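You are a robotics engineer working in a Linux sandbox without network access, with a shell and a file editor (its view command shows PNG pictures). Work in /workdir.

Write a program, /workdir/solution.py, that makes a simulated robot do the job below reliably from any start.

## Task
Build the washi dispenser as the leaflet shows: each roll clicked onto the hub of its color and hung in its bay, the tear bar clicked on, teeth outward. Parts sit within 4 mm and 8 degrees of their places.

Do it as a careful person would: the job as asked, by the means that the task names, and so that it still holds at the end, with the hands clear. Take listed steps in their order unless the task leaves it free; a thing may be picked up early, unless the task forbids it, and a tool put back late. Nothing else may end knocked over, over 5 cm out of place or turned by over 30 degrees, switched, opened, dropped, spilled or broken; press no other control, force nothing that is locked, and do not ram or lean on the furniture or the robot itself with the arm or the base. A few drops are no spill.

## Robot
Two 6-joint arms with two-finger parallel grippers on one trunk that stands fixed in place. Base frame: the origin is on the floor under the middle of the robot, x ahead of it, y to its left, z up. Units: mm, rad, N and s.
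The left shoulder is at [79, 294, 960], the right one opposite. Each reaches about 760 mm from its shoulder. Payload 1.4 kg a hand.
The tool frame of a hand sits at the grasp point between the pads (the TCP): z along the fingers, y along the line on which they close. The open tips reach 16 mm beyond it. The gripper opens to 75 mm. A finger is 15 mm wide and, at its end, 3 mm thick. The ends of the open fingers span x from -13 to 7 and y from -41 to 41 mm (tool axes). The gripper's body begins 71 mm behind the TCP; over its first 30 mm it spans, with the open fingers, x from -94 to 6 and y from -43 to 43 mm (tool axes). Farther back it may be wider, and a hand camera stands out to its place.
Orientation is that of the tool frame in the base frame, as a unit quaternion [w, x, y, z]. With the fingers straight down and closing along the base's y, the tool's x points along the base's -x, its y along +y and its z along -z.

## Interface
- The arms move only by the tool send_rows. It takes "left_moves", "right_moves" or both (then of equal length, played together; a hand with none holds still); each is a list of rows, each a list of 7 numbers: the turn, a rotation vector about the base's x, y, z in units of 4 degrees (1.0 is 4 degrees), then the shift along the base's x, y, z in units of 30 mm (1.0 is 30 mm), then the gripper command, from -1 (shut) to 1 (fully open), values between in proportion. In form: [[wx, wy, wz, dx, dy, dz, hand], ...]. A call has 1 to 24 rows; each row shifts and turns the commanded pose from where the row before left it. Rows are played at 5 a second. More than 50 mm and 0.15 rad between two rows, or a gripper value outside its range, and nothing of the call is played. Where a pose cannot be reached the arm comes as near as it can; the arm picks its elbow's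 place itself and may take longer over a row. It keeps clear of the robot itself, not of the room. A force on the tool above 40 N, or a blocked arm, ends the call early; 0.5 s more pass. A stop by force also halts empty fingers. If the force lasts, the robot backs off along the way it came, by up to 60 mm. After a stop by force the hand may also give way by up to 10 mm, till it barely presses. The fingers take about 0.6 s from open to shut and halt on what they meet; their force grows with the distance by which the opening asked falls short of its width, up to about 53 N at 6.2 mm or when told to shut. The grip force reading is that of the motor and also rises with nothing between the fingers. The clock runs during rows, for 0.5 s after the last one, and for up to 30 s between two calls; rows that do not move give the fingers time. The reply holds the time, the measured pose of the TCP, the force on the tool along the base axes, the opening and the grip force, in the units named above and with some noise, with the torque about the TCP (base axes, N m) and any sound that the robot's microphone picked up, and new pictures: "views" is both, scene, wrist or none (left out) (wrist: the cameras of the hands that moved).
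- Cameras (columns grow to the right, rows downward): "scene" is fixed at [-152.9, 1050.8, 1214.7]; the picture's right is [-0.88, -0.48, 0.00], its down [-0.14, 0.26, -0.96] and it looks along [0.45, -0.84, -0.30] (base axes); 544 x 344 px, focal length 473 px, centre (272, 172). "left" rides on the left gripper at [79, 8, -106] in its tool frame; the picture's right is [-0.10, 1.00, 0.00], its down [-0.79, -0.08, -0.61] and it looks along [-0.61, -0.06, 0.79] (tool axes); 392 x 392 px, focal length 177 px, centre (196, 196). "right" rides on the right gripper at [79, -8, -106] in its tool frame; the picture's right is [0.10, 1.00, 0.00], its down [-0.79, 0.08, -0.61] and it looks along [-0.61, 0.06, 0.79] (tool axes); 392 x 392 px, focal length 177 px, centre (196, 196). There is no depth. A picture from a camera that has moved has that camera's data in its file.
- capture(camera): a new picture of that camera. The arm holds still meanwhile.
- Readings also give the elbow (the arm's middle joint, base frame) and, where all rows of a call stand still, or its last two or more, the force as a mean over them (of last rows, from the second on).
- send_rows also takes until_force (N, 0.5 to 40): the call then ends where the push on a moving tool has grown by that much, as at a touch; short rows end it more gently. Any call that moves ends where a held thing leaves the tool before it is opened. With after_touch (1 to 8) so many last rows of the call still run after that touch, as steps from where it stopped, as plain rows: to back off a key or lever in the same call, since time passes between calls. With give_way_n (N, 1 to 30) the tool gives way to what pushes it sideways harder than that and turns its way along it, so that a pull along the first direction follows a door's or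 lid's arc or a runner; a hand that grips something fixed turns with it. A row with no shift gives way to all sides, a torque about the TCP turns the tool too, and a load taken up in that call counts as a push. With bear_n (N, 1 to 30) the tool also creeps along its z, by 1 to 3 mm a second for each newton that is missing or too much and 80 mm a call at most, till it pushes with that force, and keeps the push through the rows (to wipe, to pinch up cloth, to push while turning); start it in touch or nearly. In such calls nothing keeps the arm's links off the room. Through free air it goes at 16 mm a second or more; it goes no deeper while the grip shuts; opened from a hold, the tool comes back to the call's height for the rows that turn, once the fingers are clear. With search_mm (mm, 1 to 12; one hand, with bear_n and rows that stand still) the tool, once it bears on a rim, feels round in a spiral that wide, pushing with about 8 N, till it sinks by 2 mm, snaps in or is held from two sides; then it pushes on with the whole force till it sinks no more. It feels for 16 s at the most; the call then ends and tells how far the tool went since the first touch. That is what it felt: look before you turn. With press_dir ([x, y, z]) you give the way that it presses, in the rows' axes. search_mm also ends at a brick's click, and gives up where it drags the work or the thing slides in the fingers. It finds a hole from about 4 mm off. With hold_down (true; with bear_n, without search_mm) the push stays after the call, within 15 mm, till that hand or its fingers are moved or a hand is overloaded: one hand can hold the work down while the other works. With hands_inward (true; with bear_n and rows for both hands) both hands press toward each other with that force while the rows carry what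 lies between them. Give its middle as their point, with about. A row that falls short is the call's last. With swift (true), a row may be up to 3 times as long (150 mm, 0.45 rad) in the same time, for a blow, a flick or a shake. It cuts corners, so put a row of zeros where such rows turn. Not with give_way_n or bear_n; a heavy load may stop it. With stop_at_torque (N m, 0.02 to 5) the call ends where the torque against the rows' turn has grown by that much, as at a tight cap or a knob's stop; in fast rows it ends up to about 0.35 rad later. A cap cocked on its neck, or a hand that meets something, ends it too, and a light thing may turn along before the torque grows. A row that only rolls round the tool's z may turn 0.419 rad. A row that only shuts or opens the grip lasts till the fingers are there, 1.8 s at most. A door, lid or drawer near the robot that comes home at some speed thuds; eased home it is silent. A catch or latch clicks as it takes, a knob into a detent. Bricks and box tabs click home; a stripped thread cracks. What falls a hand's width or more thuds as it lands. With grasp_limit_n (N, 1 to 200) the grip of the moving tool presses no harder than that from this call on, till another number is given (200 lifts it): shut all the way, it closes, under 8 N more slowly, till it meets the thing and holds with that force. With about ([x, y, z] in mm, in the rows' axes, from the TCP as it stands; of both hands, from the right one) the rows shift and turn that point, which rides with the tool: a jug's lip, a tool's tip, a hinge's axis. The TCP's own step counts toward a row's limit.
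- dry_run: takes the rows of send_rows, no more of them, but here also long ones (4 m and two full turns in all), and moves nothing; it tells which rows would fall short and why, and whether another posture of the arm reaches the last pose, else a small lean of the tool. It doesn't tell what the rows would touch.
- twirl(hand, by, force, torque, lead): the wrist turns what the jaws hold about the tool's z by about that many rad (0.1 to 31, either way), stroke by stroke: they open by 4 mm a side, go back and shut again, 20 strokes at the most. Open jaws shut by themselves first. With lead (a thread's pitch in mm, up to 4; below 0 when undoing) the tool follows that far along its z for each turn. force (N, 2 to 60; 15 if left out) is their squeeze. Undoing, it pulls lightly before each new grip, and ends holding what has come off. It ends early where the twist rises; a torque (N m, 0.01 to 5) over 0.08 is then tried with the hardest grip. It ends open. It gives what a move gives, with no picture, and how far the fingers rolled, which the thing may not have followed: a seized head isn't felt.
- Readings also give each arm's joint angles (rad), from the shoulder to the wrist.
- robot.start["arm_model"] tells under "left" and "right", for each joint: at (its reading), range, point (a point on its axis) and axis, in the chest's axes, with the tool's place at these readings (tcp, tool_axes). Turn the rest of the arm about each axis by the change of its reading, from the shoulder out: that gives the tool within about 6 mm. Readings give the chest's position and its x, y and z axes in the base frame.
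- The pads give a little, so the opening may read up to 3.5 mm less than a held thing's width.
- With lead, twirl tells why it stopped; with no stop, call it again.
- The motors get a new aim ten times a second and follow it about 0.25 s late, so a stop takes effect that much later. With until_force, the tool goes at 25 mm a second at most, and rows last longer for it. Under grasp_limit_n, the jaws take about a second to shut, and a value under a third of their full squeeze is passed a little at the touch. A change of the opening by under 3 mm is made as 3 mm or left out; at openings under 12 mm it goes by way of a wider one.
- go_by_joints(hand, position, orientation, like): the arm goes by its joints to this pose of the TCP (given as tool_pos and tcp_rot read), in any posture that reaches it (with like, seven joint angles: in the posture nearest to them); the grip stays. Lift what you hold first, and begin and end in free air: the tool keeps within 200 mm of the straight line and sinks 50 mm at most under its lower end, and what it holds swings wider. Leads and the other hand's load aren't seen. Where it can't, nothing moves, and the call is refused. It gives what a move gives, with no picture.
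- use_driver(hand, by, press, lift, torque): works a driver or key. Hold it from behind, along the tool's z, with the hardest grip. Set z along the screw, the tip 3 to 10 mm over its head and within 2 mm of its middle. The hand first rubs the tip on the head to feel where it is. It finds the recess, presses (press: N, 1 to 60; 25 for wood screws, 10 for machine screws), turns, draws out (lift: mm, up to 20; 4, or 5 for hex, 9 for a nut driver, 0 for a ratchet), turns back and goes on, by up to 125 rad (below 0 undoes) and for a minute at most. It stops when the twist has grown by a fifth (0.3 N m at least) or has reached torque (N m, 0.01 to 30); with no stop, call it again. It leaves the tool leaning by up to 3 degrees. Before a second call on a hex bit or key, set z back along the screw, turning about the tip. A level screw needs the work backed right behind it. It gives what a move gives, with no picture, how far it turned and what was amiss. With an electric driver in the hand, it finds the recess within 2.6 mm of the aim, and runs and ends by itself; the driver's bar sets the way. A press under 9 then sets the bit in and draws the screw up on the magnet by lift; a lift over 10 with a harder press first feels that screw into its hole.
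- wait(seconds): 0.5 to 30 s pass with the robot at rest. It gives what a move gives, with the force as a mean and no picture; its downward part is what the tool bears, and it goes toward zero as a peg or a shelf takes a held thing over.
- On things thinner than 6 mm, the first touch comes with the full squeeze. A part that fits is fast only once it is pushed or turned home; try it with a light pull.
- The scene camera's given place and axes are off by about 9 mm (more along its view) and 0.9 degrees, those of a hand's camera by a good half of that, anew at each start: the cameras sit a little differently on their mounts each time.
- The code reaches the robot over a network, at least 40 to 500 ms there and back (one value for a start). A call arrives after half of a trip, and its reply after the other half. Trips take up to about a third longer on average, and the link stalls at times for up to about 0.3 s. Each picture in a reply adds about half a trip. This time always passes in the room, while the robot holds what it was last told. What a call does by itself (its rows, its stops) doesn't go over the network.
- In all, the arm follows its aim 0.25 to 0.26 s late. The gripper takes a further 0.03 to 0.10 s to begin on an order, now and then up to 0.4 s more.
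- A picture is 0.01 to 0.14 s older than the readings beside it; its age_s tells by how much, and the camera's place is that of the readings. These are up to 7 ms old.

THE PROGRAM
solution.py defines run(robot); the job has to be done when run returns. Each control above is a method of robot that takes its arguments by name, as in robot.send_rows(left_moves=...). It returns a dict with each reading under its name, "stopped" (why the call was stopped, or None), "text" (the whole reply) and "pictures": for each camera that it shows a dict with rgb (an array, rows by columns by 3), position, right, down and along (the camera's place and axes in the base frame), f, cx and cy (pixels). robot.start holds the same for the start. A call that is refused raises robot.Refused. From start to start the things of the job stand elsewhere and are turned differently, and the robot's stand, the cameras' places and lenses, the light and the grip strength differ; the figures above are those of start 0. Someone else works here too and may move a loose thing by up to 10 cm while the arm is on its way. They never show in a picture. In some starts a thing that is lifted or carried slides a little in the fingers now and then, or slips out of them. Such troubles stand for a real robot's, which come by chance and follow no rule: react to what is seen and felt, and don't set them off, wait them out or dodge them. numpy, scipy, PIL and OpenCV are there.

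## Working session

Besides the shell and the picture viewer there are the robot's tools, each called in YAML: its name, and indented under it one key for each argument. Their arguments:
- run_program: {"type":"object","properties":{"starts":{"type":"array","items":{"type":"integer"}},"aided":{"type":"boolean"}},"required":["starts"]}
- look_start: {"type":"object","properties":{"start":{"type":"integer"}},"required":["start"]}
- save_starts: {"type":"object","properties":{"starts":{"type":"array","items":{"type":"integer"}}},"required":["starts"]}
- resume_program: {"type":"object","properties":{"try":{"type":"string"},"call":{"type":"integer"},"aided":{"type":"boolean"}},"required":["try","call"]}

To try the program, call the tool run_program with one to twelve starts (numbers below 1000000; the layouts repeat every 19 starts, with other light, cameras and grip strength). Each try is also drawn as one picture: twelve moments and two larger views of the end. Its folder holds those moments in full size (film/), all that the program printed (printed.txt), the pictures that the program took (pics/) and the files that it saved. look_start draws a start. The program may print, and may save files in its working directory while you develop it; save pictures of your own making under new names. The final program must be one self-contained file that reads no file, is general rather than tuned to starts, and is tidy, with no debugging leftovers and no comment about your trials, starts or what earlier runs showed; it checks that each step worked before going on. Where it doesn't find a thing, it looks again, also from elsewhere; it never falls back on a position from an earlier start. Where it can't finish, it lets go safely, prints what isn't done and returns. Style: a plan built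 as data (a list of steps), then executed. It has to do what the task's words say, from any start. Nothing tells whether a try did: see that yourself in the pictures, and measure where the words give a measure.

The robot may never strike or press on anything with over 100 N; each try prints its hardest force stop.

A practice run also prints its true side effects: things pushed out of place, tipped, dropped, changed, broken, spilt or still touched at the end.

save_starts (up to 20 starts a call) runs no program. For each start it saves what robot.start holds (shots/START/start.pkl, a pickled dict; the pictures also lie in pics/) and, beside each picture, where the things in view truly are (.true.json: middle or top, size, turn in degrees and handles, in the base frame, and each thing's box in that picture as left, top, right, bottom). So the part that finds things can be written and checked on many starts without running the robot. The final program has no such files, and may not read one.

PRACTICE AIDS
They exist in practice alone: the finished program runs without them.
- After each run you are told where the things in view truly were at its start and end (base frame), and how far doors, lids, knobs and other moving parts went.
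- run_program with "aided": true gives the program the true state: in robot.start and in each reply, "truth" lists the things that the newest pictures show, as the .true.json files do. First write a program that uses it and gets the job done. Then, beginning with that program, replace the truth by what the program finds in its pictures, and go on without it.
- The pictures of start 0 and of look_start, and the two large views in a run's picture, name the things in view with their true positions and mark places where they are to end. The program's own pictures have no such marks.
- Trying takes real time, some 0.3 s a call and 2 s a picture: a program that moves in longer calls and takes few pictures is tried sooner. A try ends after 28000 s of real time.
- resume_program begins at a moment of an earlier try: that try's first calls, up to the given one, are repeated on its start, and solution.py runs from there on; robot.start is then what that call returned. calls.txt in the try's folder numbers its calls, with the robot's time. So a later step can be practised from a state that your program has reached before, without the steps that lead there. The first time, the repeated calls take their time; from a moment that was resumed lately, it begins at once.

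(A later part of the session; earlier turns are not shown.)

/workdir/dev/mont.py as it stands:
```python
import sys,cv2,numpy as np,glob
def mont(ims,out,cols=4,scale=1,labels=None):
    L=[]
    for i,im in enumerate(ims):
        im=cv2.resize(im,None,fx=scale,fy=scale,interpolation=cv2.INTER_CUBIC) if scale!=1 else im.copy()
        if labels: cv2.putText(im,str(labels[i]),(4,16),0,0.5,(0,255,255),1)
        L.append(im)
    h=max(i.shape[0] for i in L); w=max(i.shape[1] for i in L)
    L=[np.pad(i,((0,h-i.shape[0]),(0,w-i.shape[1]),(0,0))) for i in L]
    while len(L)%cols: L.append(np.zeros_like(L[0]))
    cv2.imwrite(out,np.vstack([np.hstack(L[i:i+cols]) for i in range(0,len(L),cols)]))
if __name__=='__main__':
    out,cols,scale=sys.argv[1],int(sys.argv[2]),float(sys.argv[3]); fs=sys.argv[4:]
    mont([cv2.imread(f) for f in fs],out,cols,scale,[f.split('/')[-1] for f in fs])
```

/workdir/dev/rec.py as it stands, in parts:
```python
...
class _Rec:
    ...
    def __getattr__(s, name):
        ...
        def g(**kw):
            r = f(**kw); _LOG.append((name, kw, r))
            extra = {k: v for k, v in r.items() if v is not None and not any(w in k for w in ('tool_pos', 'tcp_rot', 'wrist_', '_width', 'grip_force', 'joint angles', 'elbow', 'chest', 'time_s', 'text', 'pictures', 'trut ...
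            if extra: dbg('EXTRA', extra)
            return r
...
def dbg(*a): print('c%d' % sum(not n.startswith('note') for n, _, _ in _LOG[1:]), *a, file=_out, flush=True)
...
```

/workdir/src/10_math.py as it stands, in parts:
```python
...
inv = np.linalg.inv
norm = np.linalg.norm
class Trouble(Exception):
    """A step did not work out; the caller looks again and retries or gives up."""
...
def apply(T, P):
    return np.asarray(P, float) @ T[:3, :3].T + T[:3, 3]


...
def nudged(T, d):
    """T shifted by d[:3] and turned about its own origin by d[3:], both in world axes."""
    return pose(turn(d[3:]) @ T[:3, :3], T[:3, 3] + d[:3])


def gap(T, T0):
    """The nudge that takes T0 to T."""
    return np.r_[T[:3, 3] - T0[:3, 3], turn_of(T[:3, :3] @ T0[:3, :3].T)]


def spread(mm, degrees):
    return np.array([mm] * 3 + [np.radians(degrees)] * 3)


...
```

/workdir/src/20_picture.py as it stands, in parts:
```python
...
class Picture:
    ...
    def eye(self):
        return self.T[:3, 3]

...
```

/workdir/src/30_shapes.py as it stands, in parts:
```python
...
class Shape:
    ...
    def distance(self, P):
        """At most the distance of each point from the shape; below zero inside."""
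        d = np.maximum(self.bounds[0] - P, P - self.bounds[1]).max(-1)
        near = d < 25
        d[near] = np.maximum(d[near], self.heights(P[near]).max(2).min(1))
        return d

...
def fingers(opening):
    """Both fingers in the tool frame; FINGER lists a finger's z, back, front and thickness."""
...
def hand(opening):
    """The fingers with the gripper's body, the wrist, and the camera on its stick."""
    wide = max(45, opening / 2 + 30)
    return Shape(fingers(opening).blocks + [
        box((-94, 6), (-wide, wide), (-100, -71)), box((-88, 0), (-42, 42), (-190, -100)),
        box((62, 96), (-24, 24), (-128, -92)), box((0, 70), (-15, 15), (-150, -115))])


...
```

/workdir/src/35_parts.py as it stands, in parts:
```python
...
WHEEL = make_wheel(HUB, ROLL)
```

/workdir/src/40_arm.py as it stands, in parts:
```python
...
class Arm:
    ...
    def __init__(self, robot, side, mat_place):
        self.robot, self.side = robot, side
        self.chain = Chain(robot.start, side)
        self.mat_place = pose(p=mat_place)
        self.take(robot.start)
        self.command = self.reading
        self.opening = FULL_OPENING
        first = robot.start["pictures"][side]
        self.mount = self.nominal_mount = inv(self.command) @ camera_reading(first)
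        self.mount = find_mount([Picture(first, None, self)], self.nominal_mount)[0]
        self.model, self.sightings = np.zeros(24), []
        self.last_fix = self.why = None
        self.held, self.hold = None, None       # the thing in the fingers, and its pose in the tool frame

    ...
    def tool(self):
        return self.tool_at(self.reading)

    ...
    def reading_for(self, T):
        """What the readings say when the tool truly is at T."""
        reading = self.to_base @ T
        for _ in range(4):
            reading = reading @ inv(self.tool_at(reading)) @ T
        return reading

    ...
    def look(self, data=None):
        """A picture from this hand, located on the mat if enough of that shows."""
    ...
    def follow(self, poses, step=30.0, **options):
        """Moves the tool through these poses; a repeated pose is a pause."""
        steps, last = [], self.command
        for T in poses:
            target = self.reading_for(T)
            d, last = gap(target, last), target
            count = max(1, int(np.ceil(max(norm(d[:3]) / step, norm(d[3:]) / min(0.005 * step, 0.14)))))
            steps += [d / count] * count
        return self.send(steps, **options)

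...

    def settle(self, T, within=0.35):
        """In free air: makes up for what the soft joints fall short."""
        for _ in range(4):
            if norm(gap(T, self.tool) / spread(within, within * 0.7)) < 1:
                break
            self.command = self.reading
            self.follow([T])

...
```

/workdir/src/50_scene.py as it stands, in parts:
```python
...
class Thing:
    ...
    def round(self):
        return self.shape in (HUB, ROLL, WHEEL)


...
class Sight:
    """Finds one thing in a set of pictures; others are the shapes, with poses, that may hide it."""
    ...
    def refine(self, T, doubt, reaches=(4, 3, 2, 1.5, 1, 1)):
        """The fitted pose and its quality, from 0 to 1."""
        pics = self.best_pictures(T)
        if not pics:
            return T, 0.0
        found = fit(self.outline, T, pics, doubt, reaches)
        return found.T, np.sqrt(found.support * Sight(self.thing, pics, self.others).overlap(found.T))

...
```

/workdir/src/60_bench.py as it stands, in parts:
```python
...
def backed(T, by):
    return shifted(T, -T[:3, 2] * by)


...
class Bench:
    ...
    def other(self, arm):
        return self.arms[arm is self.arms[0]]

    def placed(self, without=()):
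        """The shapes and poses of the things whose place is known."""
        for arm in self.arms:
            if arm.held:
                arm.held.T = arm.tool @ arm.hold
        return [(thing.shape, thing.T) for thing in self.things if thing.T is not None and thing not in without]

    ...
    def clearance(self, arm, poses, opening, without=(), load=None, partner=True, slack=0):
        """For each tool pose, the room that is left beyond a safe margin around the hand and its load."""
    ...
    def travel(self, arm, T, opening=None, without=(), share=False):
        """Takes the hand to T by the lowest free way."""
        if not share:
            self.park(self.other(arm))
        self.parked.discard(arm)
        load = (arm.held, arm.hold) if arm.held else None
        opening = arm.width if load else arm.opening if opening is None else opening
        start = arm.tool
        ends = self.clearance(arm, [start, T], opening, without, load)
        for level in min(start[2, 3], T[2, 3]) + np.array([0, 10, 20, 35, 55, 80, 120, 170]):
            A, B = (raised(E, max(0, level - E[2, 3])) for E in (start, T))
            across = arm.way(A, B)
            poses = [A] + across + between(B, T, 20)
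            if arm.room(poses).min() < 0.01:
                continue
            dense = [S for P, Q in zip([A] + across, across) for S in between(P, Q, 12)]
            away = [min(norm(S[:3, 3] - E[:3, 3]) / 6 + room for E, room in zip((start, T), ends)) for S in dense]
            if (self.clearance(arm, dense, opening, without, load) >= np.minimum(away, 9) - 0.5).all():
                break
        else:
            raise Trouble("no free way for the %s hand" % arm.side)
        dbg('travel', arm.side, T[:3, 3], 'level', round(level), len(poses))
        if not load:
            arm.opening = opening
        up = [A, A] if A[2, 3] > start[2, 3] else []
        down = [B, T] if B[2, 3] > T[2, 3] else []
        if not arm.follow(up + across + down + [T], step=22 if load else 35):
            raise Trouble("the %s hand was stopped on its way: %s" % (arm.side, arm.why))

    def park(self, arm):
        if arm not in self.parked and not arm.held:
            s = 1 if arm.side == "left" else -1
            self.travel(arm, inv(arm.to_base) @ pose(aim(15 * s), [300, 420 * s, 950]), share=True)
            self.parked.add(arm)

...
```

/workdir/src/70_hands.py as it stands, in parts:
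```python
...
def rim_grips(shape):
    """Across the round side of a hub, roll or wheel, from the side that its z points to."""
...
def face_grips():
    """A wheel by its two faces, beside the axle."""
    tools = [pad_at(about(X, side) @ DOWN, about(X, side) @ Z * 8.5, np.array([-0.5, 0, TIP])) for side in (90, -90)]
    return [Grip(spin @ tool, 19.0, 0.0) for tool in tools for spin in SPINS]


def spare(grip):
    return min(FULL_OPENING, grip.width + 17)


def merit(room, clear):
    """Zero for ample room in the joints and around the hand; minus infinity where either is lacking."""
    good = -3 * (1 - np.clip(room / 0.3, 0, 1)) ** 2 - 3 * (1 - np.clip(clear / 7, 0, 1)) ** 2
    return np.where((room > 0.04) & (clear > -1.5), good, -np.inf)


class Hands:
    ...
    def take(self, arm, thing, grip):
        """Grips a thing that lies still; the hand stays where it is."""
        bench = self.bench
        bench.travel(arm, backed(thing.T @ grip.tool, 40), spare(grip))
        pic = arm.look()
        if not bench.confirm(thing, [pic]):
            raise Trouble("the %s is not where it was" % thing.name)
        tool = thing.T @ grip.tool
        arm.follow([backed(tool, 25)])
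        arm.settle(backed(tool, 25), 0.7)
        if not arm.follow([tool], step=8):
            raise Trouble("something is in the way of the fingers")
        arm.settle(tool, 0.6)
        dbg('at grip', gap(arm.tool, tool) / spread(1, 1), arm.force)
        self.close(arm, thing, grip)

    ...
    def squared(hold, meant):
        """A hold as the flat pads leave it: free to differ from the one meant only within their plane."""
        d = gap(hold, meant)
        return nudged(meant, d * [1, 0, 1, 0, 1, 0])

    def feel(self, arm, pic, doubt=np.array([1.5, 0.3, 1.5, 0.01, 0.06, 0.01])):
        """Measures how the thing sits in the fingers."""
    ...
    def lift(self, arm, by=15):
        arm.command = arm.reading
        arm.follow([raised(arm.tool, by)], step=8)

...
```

```bash
cd /workdir; grep -v -e travel runs/009_start5/dbg.txt | sed 's/  */ /g' | cut -c1-260
```

```text
c1 EXTRA {"right joints allow a turn about the tool's z of": [2.269, -1.92]}
c2 EXTRA {"left joints allow a turn about the tool's z of": [2.094, -2.094]}
c3 EXTRA {'taken': ''}
c4 EXTRA {"left joints allow a turn about the tool's z of": [2.793, -1.396]}
c5 EXTRA {'taken': ''}
c6 EXTRA {"left joints allow a turn about the tool's z of": [1.571, -2.443]}
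c7 EXTRA {'taken': ''}
c8 EXTRA {"left joints allow a turn about the tool's z of": [2.618, -1.571]}
c9 EXTRA {'taken': ''}
c10 EXTRA {"left joints allow a turn about the tool's z of": [1.92, -2.269]}
c11 EXTRA {'taken': ''}
c12 EXTRA {"left joints allow a turn about the tool's z of": [1.92, -2.269]}
c13 EXTRA {"right joints allow a turn about the tool's z of": [2.094, -2.094]}
c14 EXTRA {'taken': ''}
c15 EXTRA {"right joints allow a turn about the tool's z of": [1.396, -2.793]}
c16 EXTRA {'taken': ''}
c17 EXTRA {"right joints allow a turn about the tool's z of": [2.618, -1.571]}
c18 EXTRA {'taken': ''}
c19 EXTRA {"right joints allow a turn about the tool's z of": [1.571, -2.618]}
c20 EXTRA {'taken': ''}
c21 EXTRA {"right joints allow a turn about the tool's z of": [2.443, -1.745]}
c22 EXTRA {'taken': ''}
c22 search holder [ 40.1 204.92 -0.01] 0.88
c22 search stand [ 19.81 -33.54 0.01] 0.74
c22 search tear bar [ 108.12 -109.74 0. ] 0.73
c22 search pink hub [ 32.77 126.57 15.36] 0.84
c22 search yellow hub [-41.28 159.19 14.71] 0.82
c22 search green hub [-54.26 320.04 14.5 ] 0.87
c22 search purple hub [-65.07 220.92 14.5 ] 0.87
c22 search pink roll [-75.04 -38.95 7.51] 0.74
c22 search yellow roll [ -68.11 -225.67 7.51] 0.74
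c22 search green roll [-103.98 -131.81 7.49] 0.78
c22 search purple roll [ 25.86 -279.73 7.5 ] 0.7
c23 EXTRA {"right joints allow a turn about the tool's z of": [2.443, -1.92]}
c24 EXTRA {"left joints allow a turn about the tool's z of": [2.269, -1.92]}
c25 EXTRA {'taken': ''}
c26 EXTRA {"left joints allow a turn about the tool's z of": [2.269, -1.92]}
c27 EXTRA {'taken': ''}
c27 step 0 0.4 cmd [0.4 0. 0. ] reply [-0.35 0.32 -0.33] cam [ 0.01 -0.01 0.12] true [ 0.06 -0.01 -0. ]
c28 EXTRA {"left joints allow a turn about the tool's z of": [2.269, -1.92]}
c29 EXTRA {'taken': ''}
c29 step 0 0.4 cmd [0.8 0. 0. ] reply [-0.25 0.32 -0.23] cam [0.37 0.13 0.17] true [ 0.08 -0.02 0.01]
c30 EXTRA {"left joints allow a turn about the tool's z of": [2.269, -1.92]}
c31 EXTRA {'taken': ''}
c31 step 0 0.4 cmd [1.2 0. 0. ] reply [ 0.65 -0.08 -0.63] cam [ 0.74 -0.23 -0.29] true [ 0.77 -0.4 -0.41]
c32 EXTRA {"left joints allow a turn about the tool's z of": [2.269, -1.92]}
c33 EXTRA {'taken': ''}
c33 step 0 -0.4 cmd [0.8 0. 0. ] reply [ 0.65 -0.08 -0.53] cam [ 0.85 -0.23 -0.28] true [ 0.82 -0.41 -0.41]
c34 EXTRA {"left joints allow a turn about the tool's z of": [2.269, -1.92]}
c35 EXTRA {'taken': ''}
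c35 step 0 -0.4 cmd [0.4 0. 0. ] reply [ 0.45 -0.48 -0.43] cam [ 0.53 -0.62 -0.15] true [ 0.85 -0.46 -0.39]
c36 EXTRA {"left joints allow a turn about the tool's z of": [2.269, -1.92]}
c37 EXTRA {'taken': ''}
c37 step 0 -0.4 cmd [0. 0. 0.] reply [ 0.45 -0.48 -0.43] cam [ 0.53 -0.62 -0.25] true [ 0.84 -0.44 -0.4 ]
c38 EXTRA {"left joints allow a turn about the tool's z of": [2.269, -1.92]}
c39 EXTRA {'taken': ''}
c39 step 0 -1 cmd [-1. 0. 0.] reply [-1.25 0.02 -0.63] cam [-1.23 -0.13 -0.69] true [-0.61 0.29 -0.84]
c40 EXTRA {"left joints allow a turn about the tool's z of": [2.269, -1.92]}
c41 EXTRA {'taken': ''}
c41 step 0 1 cmd [0. 0. 0.] reply [-1.05 0.12 -0.73] cam [-1.1 -0.09 -0.77] true [-0.53 0.22 -0.83]
c42 EXTRA {"left joints allow a turn about the tool's z of": [2.269, -1.92]}
c43 EXTRA {'taken': ''}
c43 step 1 0.4 cmd [0. 0.4 0. ] reply [-1.05 0.12 -0.73] cam [-1.1 -0.09 -0.77] true [-0.53 0.2 -0.82]
c44 EXTRA {"left joints allow a turn about the tool's z of": [2.269, -1.92]}
c45 EXTRA {'taken': ''}
c45 step 1 0.4 cmd [0. 0.8 0. ] reply [-0.75 1.02 -1.03] cam [-0.95 0.79 -0.7 ] true [-0.81 0.37 -1.12]
c46 EXTRA {"left joints allow a turn about the tool's z of": [2.269, -1.92]}
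c47 EXTRA {'taken': ''}
c47 step 1 0.4 cmd [0. 1.2 0. ] reply [-0.55 0.92 -0.73] cam [-0.68 0.67 -0.41] true [-0.58 0.26 -0.93]
c48 EXTRA {"left joints allow a turn about the tool's z of": [2.269, -1.92]}
c49 EXTRA {'taken': ''}
c49 step 1 -0.4 cmd [0. 0.8 0. ] reply [-0.45 0.92 -0.73] cam [-0.66 0.57 -0.39] true [-0.52 0.23 -0.87]
c50 EXTRA {"left joints allow a turn about the tool's z of": [2.269, -1.92]}
c51 EXTRA {'taken': ''}
c51 step 1 -0.4 cmd [0. 0.4 0. ] reply [-0.45 0.92 -0.63] cam [-0.55 0.57 -0.28] true [-0.47 0.23 -0.81]
c52 EXTRA {"left joints allow a turn about the tool's z of": [2.269, -1.92]}
c53 EXTRA {'taken': ''}
c53 step 1 -0.4 cmd [0. 0. 0.] reply [-0.85 0.32 -0.83] cam [-0.79 -0.08 -0.7 ] true [-0.37 0.2 -0.77]
c54 EXTRA {"left joints allow a turn about the tool's z of": [2.269, -1.92]}
c55 EXTRA {'taken': ''}
c55 step 1 -1 cmd [ 0. -1. 0.] reply [-0.05 -0.88 -0.43] cam [-0.38 -1.18 -0.17] true [ 0.58 -0.33 -0.5 ]
c56 EXTRA {"left joints allow a turn about the tool's z of": [2.269, -1.92]}
c57 EXTRA {'taken': ''}
c57 step 1 1 cmd [0. 0. 0.] reply [ 0.15 -0.48 -0.33] cam [ 0.17 -0.51 -0.29] true [ 0.48 -0.55 -0.48]
c58 EXTRA {"left joints allow a turn about the tool's z of": [2.269, -1.92]}
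c59 EXTRA {'taken': ''}
c59 step 2 0.4 cmd [0. 0. 0.4] reply [ 0.25 -0.48 -0.33] cam [ 0.17 -0.51 -0.29] true [ 0.49 -0.56 -0.47]
c60 EXTRA {"left joints allow a turn about the tool's z of": [2.269, -1.92]}
c61 EXTRA {'taken': ''}
c61 step 2 0.4 cmd [0. 0. 0.8] reply [ 0.25 -0.48 -0.33] cam [ 0.18 -0.51 -0.28] true [ 0.53 -0.58 -0.46]
c62 EXTRA {"left joints allow a turn about the tool's z of": [2.269, -1.92]}
c63 EXTRA {'taken': ''}
c63 step 2 0.4 cmd [0. 0. 1.2] reply [ 0.15 -0.18 0.27] cam [ 0.22 -0.61 0.36] true [ 0.39 -0.48 0.05]
c64 EXTRA {"left joints allow a turn about the tool's z of": [2.269, -1.92]}
c65 EXTRA {'taken': ''}
c65 step 2 -0.4 cmd [0. 0. 0.8] reply [-0.05 -0.58 0.17] cam [-0.04 -1.02 0.25] true [ 0.43 -0.53 0.09]
c66 EXTRA {"left joints allow a turn about the tool's z of": [2.269, -1.92]}
c67 EXTRA {'taken': ''}
c67 step 2 -0.4 cmd [0. 0. 0.4] reply [ 0.05 -0.58 0.27] cam [ 0.06 -1.02 0.25] true [ 0.45 -0.54 0.1 ]
c68 EXTRA {"left joints allow a turn about the tool's z of": [2.269, -1.92]}
c69 EXTRA {'taken': ''}
c69 step 2 -0.4 cmd [0. 0. 0.] reply [-0.35 -0.18 -0.63] cam [-0.25 -0.26 -0.49] true [ 0.01 -0.32 -0.49]
c70 EXTRA {"left joints allow a turn about the tool's z of": [2.269, -1.92]}
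c71 EXTRA {'taken': ''}
c71 step 2 -1 cmd [ 0. 0. -1.] reply [-0.55 -0.68 -1.13] cam [-0.47 -0.64 -0.87] true [ 0.07 -0.35 -0.73]
c72 EXTRA {"left joints allow a turn about the tool's z of": [2.269, -1.92]}
c73 EXTRA {'taken': ''}
c73 step 2 1 cmd [0. 0. 0.] reply [ 0.35 -0.38 -0.33] cam [ 0.13 -0.43 -0.46] true [ 0.57 -0.62 -0.58]
c74 EXTRA {"left joints allow a turn about the tool's z of": [2.618, -1.571]}
c75 EXTRA {'taken': ''}
c76 EXTRA {"left joints allow a turn about the tool's z of": [1.571, -2.443]}
c77 EXTRA {'taken': ''}
c77 search pink hub [ 32.81 126.53 15.06] 0.84
c77 choose pink hub 89 -0.62 left
c78 EXTRA {"left joints allow a turn about the tool's z of": [2.793, -1.396]}
c79 EXTRA {'taken': ''}
c79 confirm pink hub [ 32.81 126.51 14.96] moved [-0. -0.02 -0.11 1.12 -0.16 -1.5 ] 0.87
c80 EXTRA {"left joints allow a turn about the tool's z of": [2.618, -1.396]}
c81 EXTRA {"left joints allow a turn about the tool's z of": [2.618, -1.396]}
c82 EXTRA {"left joints allow a turn about the tool's z of": [2.618, -1.571]}
c83 EXTRA {"left joints allow a turn about the tool's z of": [2.618, -1.571]}
c84 EXTRA {"left joints allow a turn about the tool's z of": [2.618, -1.571]}
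c85 EXTRA {"left joints allow a turn about the tool's z of": [2.618, -1.571]}
c86 EXTRA {"left joints allow a turn about the tool's z of": [2.618, -1.571]}
c86 at grip [-0.16 -0.9 1.26 0.14 -0.13 -0.25] [-2. 1.5 0.3]
c87 EXTRA {"left joints allow a turn about the tool's z of": [2.618, -1.571]}
c88 EXTRA {'taken': ''}
c88 closed 27.0 51.9 [-0.51 -1.79 1.55 -0.21 0.04 -0.34]
c88 feel pink hub [-1.01 -0.03 14.19] [-0.09 -0.03 -0.04 0.16 0.36 -0.03] 0.83
c89 EXTRA {"left joints allow a turn about the tool's z of": [2.618, -1.571]}
c90 EXTRA {"left joints allow a turn about the tool's z of": [2.443, -1.745]}
c91 EXTRA {'taken': ''}
c91 feel pink hub [-0.98 -0.12 14.33] [ 0.03 -0.1 0.15 0.24 0.5 -0.05] 0.77
c92 EXTRA {"left joints allow a turn about the tool's z of": [2.443, -1.745]}
c93 EXTRA {"left joints allow a turn about the tool's z of": [2.443, -1.745]}
c94 EXTRA {"left joints allow a turn about the tool's z of": [2.443, -1.745]}
c95 EXTRA {"left joints allow a turn about the tool's z of": [2.443, -1.745]}
c96 EXTRA {'taken': ''}
c96 feel pink hub [-1.01 -0.12 14.38] [-0.03 0. 0.05 0.15 -0.03 -0.03] 0.77
c97 EXTRA {"left joints allow a turn about the tool's z of": [2.443, -1.745]}
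c98 EXTRA {"left joints allow a turn about the tool's z of": [2.443, -1.745]}
c99 EXTRA {"left joints allow a turn about the tool's z of": [2.443, -1.745]}
c100 EXTRA {"left joints allow a turn about the tool's z of": [2.443, -1.745]}
c101 EXTRA {"left joints allow a turn about the tool's z of": [2.443, -1.745]}
c101 hub 6 [ 0.35 0.11 6.61 -0.03 -0.24 0.09] [-1.75 0.49 1.14]
c102 EXTRA {"left joints allow a turn about the tool's z of": [2.443, -1.745]}
c102 hub 3 [ 0.46 0.02 4.89 -0.03 -0.36 0.09] [-0.52 0.17 1.14]
c103 EXTRA {"left joints allow a turn about the tool's z of": [2.443, -1.745]}
c103 hub 1 [-0.52 0.11 1.99 -0.03 -0.24 0.09] [-1.53 0.22 0.47]
c104 EXTRA {"left joints allow a turn about the tool's z of": [2.443, -1.745]}
c104 hub 0 [-0.5 0.01 0.68 -0.02 -0.24 -0.02] [-2.09 0.67 1.28]
c105 EXTRA {"left joints allow a turn about the tool's z of": [2.443, -1.745]}
c105 hub -1 [ 0.18 0.12 0.17 -0.03 -0.35 0.09] [-2.09 0.66 0.99]
c106 EXTRA {"left joints allow a turn about the tool's z of": [2.443, -1.745]}
c106 hub -2 [ 0.18 0.22 -0.13 -0.03 -0.35 0.09] [-0.24 0.25 3.73]
c107 EXTRA {"left joints allow a turn about the tool's z of": [2.443, -1.745]}
c107 hub -4 [ 0.09 0.51 -0.53 -0.03 -0.24 0.09] [ 0.76 -0.16 6.24]
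c108 EXTRA {'taken': ''}
c108 feel pink hub [-1.05 -0.06 14.39] [-0.04 0.06 0. 0.01 -0.31 -0. ] 0.82
c109 EXTRA {"left joints allow a turn about the tool's z of": [2.443, -1.745]}
c110 EXTRA {"left joints allow a turn about the tool's z of": [2.443, -1.745]}
c111 EXTRA {"left joints allow a turn about the tool's z of": [2.618, -1.396]}
c112 EXTRA {'taken': ''}
c113 EXTRA {"left joints allow a turn about the tool's z of": [1.571, -2.443]}
c114 EXTRA {'taken': ''}
c114 search pink hub [ 80.06 164.61 18.01] 0.83
c115 EXTRA {"left joints allow a turn about the tool's z of": [1.92, -2.269]}
c116 EXTRA {"right joints allow a turn about the tool's z of": [2.094, -2.094]}
c117 EXTRA {'taken': ''}
c117 search pink roll [-74.95 -38.94 7.5 ] 0.76
c117 choose pink roll 134 -0.73 left
c118 EXTRA {"right joints allow a turn about the tool's z of": [2.443, -1.92]}
c119 EXTRA {"left joints allow a turn about the tool's z of": [2.967, -1.222]}
c120 EXTRA {"left joints allow a turn about the tool's z of": [2.967, -1.047]}
c121 EXTRA {'taken': ''}
c121 confirm pink roll [-74.85 -38.87 7.5 ] moved [ 0.1 0.07 -0. -0. -0. -0. ] 0.71
c122 EXTRA {"left joints allow a turn about the tool's z of": [2.967, -1.047]}
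c123 EXTRA {"left joints allow a turn about the tool's z of": [2.967, -1.047]}
c124 EXTRA {"left joints allow a turn about the tool's z of": [2.967, -1.047]}
c125 EXTRA {"left joints allow a turn about the tool's z of": [2.967, -1.047]}
c126 EXTRA {"left joints allow a turn about the tool's z of": [2.967, -1.047]}
c127 EXTRA {"left joints allow a turn about the tool's z of": [2.967, -1.047]}
c128 EXTRA {"left joints allow a turn about the tool's z of": [2.967, -1.047]}
c128 at grip [-0.06 -0.47 0.32 0.15 -0.05 -0.26] [-1.2 1.7 -1.3]
c129 EXTRA {"left joints allow a turn about the tool's z of": [2.967, -1.047]}
c130 EXTRA {'taken': ''}
c130 closed 42.6 51.9 [-0.04 0.35 0.07 0.1 -0.02 -0.15]
c130 feel pink roll [-0.96 -0.06 11.87] [-0.09 -0.06 -0.04 -0.01 0.05 0. ] 0.7
c131 EXTRA {"left joints allow a turn about the tool's z of": [2.967, -1.047]}
c132 EXTRA {"left joints allow a turn about the tool's z of": [2.967, -1.222]}
c133 EXTRA {"left joints allow a turn about the tool's z of": [2.967, -1.222]}
c134 EXTRA {'taken': ''}
c134 feel pink roll [-0.9 -0.06 11.78] [ 0.07 0. -0.08 0.06 0.08 -0.01] 0.62
c135 EXTRA {"left joints allow a turn about the tool's z of": [2.967, -1.222]}
c136 EXTRA {"left joints allow a turn about the tool's z of": [2.967, -1.222]}
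c137 EXTRA {"left joints allow a turn about the tool's z of": [2.967, -1.222]}
c138 EXTRA {"left joints allow a turn about the tool's z of": [2.967, -1.222]}
c139 EXTRA {'taken': ''}
c139 feel pink roll [-0.93 -0.07 11.85] [-0.03 -0.01 0.06 0.03 -0.05 -0. ] 0.65
c140 EXTRA {"left joints allow a turn about the tool's z of": [2.967, -1.222]}
c141 EXTRA {"left joints allow a turn about the tool's z of": [2.967, -1.222]}
c142 EXTRA {"left joints allow a turn about the tool's z of": [2.967, -1.222]}
c143 EXTRA {"left joints allow a turn about the tool's z of": [2.967, -1.222]}
c144 EXTRA {"left joints allow a turn about the tool's z of": [2.967, -1.222]}
c144 roll 17 [-0.65 0.01 18.25 -0.02 0.32 -0.38] [-0.39 0.07 0.72]
c145 EXTRA {"left joints allow a turn about the tool's z of": [2.967, -1.222]}
c145 roll 14 [-0.43 0.41 14.63 -0.02 0.31 -0.24] [-0.19 -0.12 1.31]
c146 EXTRA {"left joints allow a turn about the tool's z of": [2.967, -1.222]}
c146 roll 11 [-0.71 -0.27 11.52 -0.01 0.31 -0.35] [0.43 0. 0.94]
c147 EXTRA {"left joints allow a turn about the tool's z of": [2.967, -1.222]}
c147 roll 8 [-0.88 -0.47 8.31 -0.05 0.43 -0.38] [-2.74 0.86 0.72]
c148 EXTRA {"left joints allow a turn about the tool's z of": [2.967, -1.222]}
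c148 roll 5 [-0.57 0.13 5.3 -0.06 0.42 -0.23] [-0.08 0.25 0.76]
c149 EXTRA {"left joints allow a turn about the tool's z of": [2.967, -1.222]}
c149 roll 3 [-0.75 -0.55 3.19 -0.05 0.43 -0.38] [-1.29 0.65 0.85]
c150 EXTRA {"left joints allow a turn about the tool's z of": [2.967, -1.222]}
c150 roll 1 [-0.55 -0.54 1.38 -0.01 0.32 -0.35] [-0.21 -0.09 1.94]
c151 EXTRA {"left joints allow a turn about the tool's z of": [2.967, -1.222]}
c151 roll 0 [-0.55 -0.35 1.18 -0.01 0.32 -0.35] [-1.21 0.2 2.63]
c152 EXTRA {"left joints allow a turn about the tool's z of": [2.967, -1.222]}
c152 roll -2 [-0.55 -0.25 0.88 -0.01 0.32 -0.35] [-0.03 0.03 4.4 ]
c153 EXTRA {"left joints allow a turn about the tool's z of": [2.967, -1.222]}
c153 roll -4 [-0.55 -0.05 0.07 -0.02 0.31 -0.24] [-0.34 0.07 7.3 ]
c154 EXTRA {"left joints allow a turn about the tool's z of": [2.967, -1.222]}
c154 roll -6 [-0.44 -0.44 -0.42 -0.05 0.42 -0.34] [-3.27 0.98 10.37]
c155 EXTRA {"left joints allow a turn about the tool's z of": [2.967, -1.222]}
c155 roll -8 [-0.34 -0.04 -0.82 -0.05 0.42 -0.34] [-1.52 0.36 12.95]
c156 EXTRA {'taken': ''}
c156 feel pink roll [-1.04 -0.12 11.95] [-0.12 -0.05 0.11 0.02 -0.01 -0. ] 0.76
c157 EXTRA {"left joints allow a turn about the tool's z of": [2.967, -1.222]}
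c158 EXTRA {'taken': ''}
c158 feel pink roll [-0.97 -0.08 11.93] [ 0.08 0.04 -0.02 -0. 0.08 0. ] 0.64
c159 EXTRA {"right joints allow a turn about the tool's z of": [2.618, -1.571]}
c160 EXTRA {'taken': ''}
c161 EXTRA {"right joints allow a turn about the tool's z of": [1.571, -2.618]}
c162 EXTRA {'taken': ''}
```

```bash
cd /workdir; python3 - <<'E'
s=open('/workdir/dev/rec.py').read()
s=s.replace("'mean torque'))}","'mean torque', 'joints allow', 'taken'))}")
open('/workdir/dev/rec.py','w').write(s)

s=open('/workdir/src/40_arm.py').read()
s=s.replace("        self.command = self.reading\n        self.opening","        self.command, self.trim = self.reading, np.zeros(6)\n        self.opening")
s=s.replace("            target = self.reading_for(T)\n","            target = nudged(self.reading_for(T), self.trim)\n")
s=s.replace("""            self.command = self.reading
            self.follow([T])""","""            self.trim = self.trim + 0.7 * gap(T, self.tool)
            self.follow([T])""")
s=s.replace("""    def settle(self, T, within=0.35):
        \"\"\"In free air: makes up for what the soft joints fall short.\"\"\"
""","""    def settle(self, T, within=0.5):
        \"\"\"In free air: goes to T and makes up for what the soft joints fall short.\"\"\"
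        self.follow([T], step=12)
""")
s=s.replace("""                self.command = self.reading
                return False""","""                self.command, self.trim = self.reading, np.zeros(6)
                return False""")
open('/workdir/src/40_arm.py','w').write(s)

s=open('/workdir/src/60_bench.py').read()
s=s.replace("""        if not arm.follow(up + across""","""        arm.trim = np.zeros(6)
        if not arm.follow(up + across""")
s=s.replace("""(arm.side, arm.why))
""","""(arm.side, arm.why))
        if norm(gap(T, arm.tool) / spread(3, 1.5)) > 1:
            arm.command = arm.reading
""")
open('/workdir/src/60_bench.py','w').write(s)

s=open('/workdir/src/70_hands.py').read()
s=s.replace("""        arm.follow([backed(tool, 25)])
""","").replace("""        if not arm.follow([tool], step=8):
            raise Trouble("something is in the way of the fingers")
        arm.settle(tool, 0.6)
""","""        if not arm.follow([tool], step=8) or norm(gap(arm.tool, tool)[:3]) > 4:
            arm.follow([backed(tool, 40)], step=12)
            raise Trouble("something is in the way of the fingers")
        arm.settle(tool, 0.9)
""").replace("        arm.command = arm.reading\n","")
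s+='''
    # ---- from hand to hand

    @staticmethod
    def apart(first, first_opening, second, second_opening):
        """The room between two hands at these poses, beyond a safe margin."""
        rooms = []
        for T, a, b in ((inv(second) @ first, first_opening, second_opening), (inv(first) @ second, second_opening, first_opening)):
            points = hand(round(a)).skin
            rooms.append((hand(round(b)).distance(apply(T, points)) - np.interp(points[:, 2], (-70, 0), (8, 1.5))).min())
        return min(rooms)

    def plan_pass(self, giver, hold, width, grips):
        """Where the thing is best held out to the other hand, which of the grips that takes, and the merit."""
        bench, taker, first = self.bench, self.bench.other(giver), inv(hold)
        room = [min([self.apart(first, width, backed(g.tool, d), spare(g)) for d in (0, 15, 35)]
                    + [self.apart(backed(first, d), width + 10, g.tool, g.width) for d in (0, 15, 35)]) for g in grips]
        grips = [grip._replace(cost=grip.cost + 2 * max(0, 1 - r / 4)) for grip, r in zip(grips, room) if r > 0]
        chance = np.random.default_rng(0)
        places = chance.uniform((-130, -160, 55), (90, 160, 150), (6000, 3))
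        turns = Rotation.random(40000, random_state=0).as_matrix()
        options = []
        for grip in grips:
            pointing = np.maximum((turns @ first[:3, 2])[:, 2], (turns @ grip.tool[:3, 2])[:, 2])
            some = turns[pointing < -0.3][:len(places)]
            poses = np.tile(np.eye(4), (len(some), 1, 1))
            poses[:, :3, :3], poses[:, :3, 3] = some, places[:len(some)]
            poses = poses[giver.room(poses @ first) > 0.1]
            if len(poses):
                room = np.min([giver.room(poses @ first), giver.room(poses @ backed(first, 40)),
                               taker.room(poses @ grip.tool), taker.room(poses @ backed(grip.tool, 50))], 0)
                rating = merit(room, 9) - poses[:, 2, 3] / 60 - grip.cost
                options += [(rating[i], poses[i], grip) for i in np.argsort(-rating)[:60] if rating[i] > -50]
        for rating, T, grip in sorted(options, key=lambda option: -option[0]):
            load = giver.held and (giver.held, hold)
            if (bench.clearance(giver, [T @ first], width + 10, load=load, partner=False)[0] > 10 and bench.clearance(
                    taker, [T @ grip.tool, T @ backed(grip.tool, 50)], spare(grip), [giver.held], partner=False).min() > 10):
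                dbg('pass', len(grips), len(options), round(rating, 2), T[:3, 3], 'axis', T[:3, 2], 'giver', (T @ first)[:3, 2], 'taker', (T @ grip.tool)[:3, 2], 'in giver', (hold @ grip.tool)[:3, 2])
                return T, grip, rating
        return None, None, -np.inf

    def hand_over(self, giver, grips):
        """The other hand takes what this one holds, by one of these grips."""
        bench, taker, thing = self.bench, self.bench.other(giver), giver.held
        T, grip, _ = self.plan_pass(giver, giver.hold, giver.width, grips)
        if grip is None:
            raise Trouble("no way to pass the %s from hand to hand" % thing.name)
        bench.travel(giver, T @ inv(giver.hold))
        self.feel(giver, giver.look())
        bench.travel(taker, backed(giver.tool @ giver.hold @ grip.tool, 45), spare(grip), share=True)
        for back in (22, 0):
            pic = taker.look()
            others = bench.placed([thing]) + [(fingers(round(giver.width)), giver.tool)]
            seen, quality = Sight(thing, [pic], others).refine(giver.tool @ giver.hold, spread(1.5 if pic.located else 3, 1.5))
            dbg('offered', pic.located, gap(seen, giver.tool @ giver.hold) / spread(1, 1), round(quality, 2))
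            if quality < 0.4:
                raise Trouble("the %s does not show between the fingers" % thing.name)
            taker.settle(backed(seen @ grip.tool, back), 0.8)
        giver.held, thing.T = None, seen
        taker.grip(0, rest=5)
        dbg('both', giver.width, taker.width, giver.force, taker.force)
        if not -4.5 < taker.width - grip.width < 2.5:
            giver.held = thing
            taker.grip(spare(grip))
            taker.follow([backed(taker.tool, 45)], step=12)
            raise Trouble("the second hand did not get the " + thing.name)
        taker.held, taker.hold = thing, self.squared(inv(taker.tool) @ seen, inv(grip.tool))
        giver.grip(giver.width + 11)
        giver.follow([backed(giver.tool, 45)], step=12)
        bench.park(giver)
        self.feel(taker, taker.look())
        return taker
'''
open('/workdir/src/70_hands.py','w').write(s)
E
cat >> dev/lg.py <<'E'
def bench_at(log,P,i):
    class R: start=log[0][2]
    b=Bench(R)
    for a in b.arms:
        p=[p for p in P[:i+1] if p['side']==a.side][-1]; a.model=p['model']; a.reading=p['reading']
    T=dict(P[i]['things'])
    for t in b.things: t.T=T.get(t.name)
    return b
E
cat > /tmp/a.py <<'E'
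exec(open('/workdir/dev/lg.py').read())
import time
log,P=load(9); b=bench_at(log,P,len(P)-1); h=Hands(b); L,R=b.arms; w=b.hubs['pink']; w.shape=WHEEL; b.things.remove(b.rolls['pink']); L.held=w
for g in rim_grips(WHEEL)[::24]:
    L.hold=inv(g.tool)
    for sign in (0,1):
        t=time.time(); T,gr,r=h.plan_pass(L,L.hold,44,face_grips()[24*sign:24*sign+24]); 
        if gr is None: print('none')
    print(time.time()-t)
E
python3 /tmp/a.py | sed 's/  */ /g'
```

```text
pass 7 420 -0.92 [-87.89 63.12 55.27] axis [0.32 0.42 0.85] giver [-0.35 -0.56 -0.75] taker [ 0.62 0.58 -0.53] in giver [-0.85 -0.5 -0.15]
pass 7 420 -0.94 [-29.09 104.91 56.29] axis [0.25 0.48 0.84] giver [-0.32 -0.61 -0.73] taker [ 0.38 0.75 -0.55] in giver [-0.98 -0. -0.17]
0.1596055030822754
pass 6 360 -0.94 [-126.4 149.15 56.28] axis [-0.21 0.56 0.8 ] giver [ 0.21 -0.56 -0.8 ] taker [ 0.56 0.74 -0.37] in giver [-0.97 0.26 0. ]
pass 6 360 -0.94 [-29.09 104.91 56.29] axis [0.28 0.71 0.65] giver [-0.28 -0.71 -0.65] taker [ 0.37 0.55 -0.75] in giver [-0.87 0.5 0. ]
0.16179943084716797
pass 6 360 -0.92 [ -92.64 -108.85 55.03] axis [0.24 0.42 0.87] giver [-0.2 -0.57 -0.8 ] taker [ 0.03 0.9 -0.44] in giver [ 0.95 0.26 -0.17]
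pass 6 344 -0.93 [-30.11 42.61 55.67] axis [0.23 0.61 0.76] giver [-0.08 -0.56 -0.83] taker [ 0.52 0.58 -0.63] in giver [-0.85 0.5 0.15]
0.16836762428283691
pass 6 360 -0.92 [ -92.64 -108.85 55.03] axis [0.25 0.37 0.89] giver [-0.27 -0.66 -0.7 ] taker [ 0.33 0.84 -0.44] in giver [ 0.91 0.26 -0.33]
pass 6 259 -0.96 [-111.56 -44.46 57.65] axis [0.45 0.59 0.67] giver [-0.16 -0.51 -0.84] taker [ 0.63 0.33 -0.71] in giver [-0.91 0.26 0.33]
0.16766834259033203
pass 4 240 -0.94 [ -73.65 -136.75 56.7 ] axis [-0.41 0.41 0.82] giver [ 0.25 -0.81 -0.53] taker [ 0.2 0.91 -0.36] in giver [ 0.87 0. -0.5 ]
pass 4 81 -1.74 [-104.2 89.85 104.57] axis [0.25 0.37 0.89] giver [-0.26 -0.78 -0.57] taker [ 0.08 0.91 -0.4 ] in giver [ 0.87 0. -0.5 ]
0.11158967018127441
pass 5 300 -0.99 [ -26.75 -150.31 59.24] axis [0.23 0.48 0.85] giver [ 0.13 -0.86 -0.49] taker [-0.03 0.88 -0.48] in giver [ 0.69 0.5 -0.52]
pass 5 84 -1.22 [-39.86 -13.96 67.71] axis [0.36 0.37 0.86] giver [-0.43 -0.81 -0.41] taker [ 0.24 0.85 -0.46] in giver [ 0.8 0. -0.6]
0.10879230499267578
```

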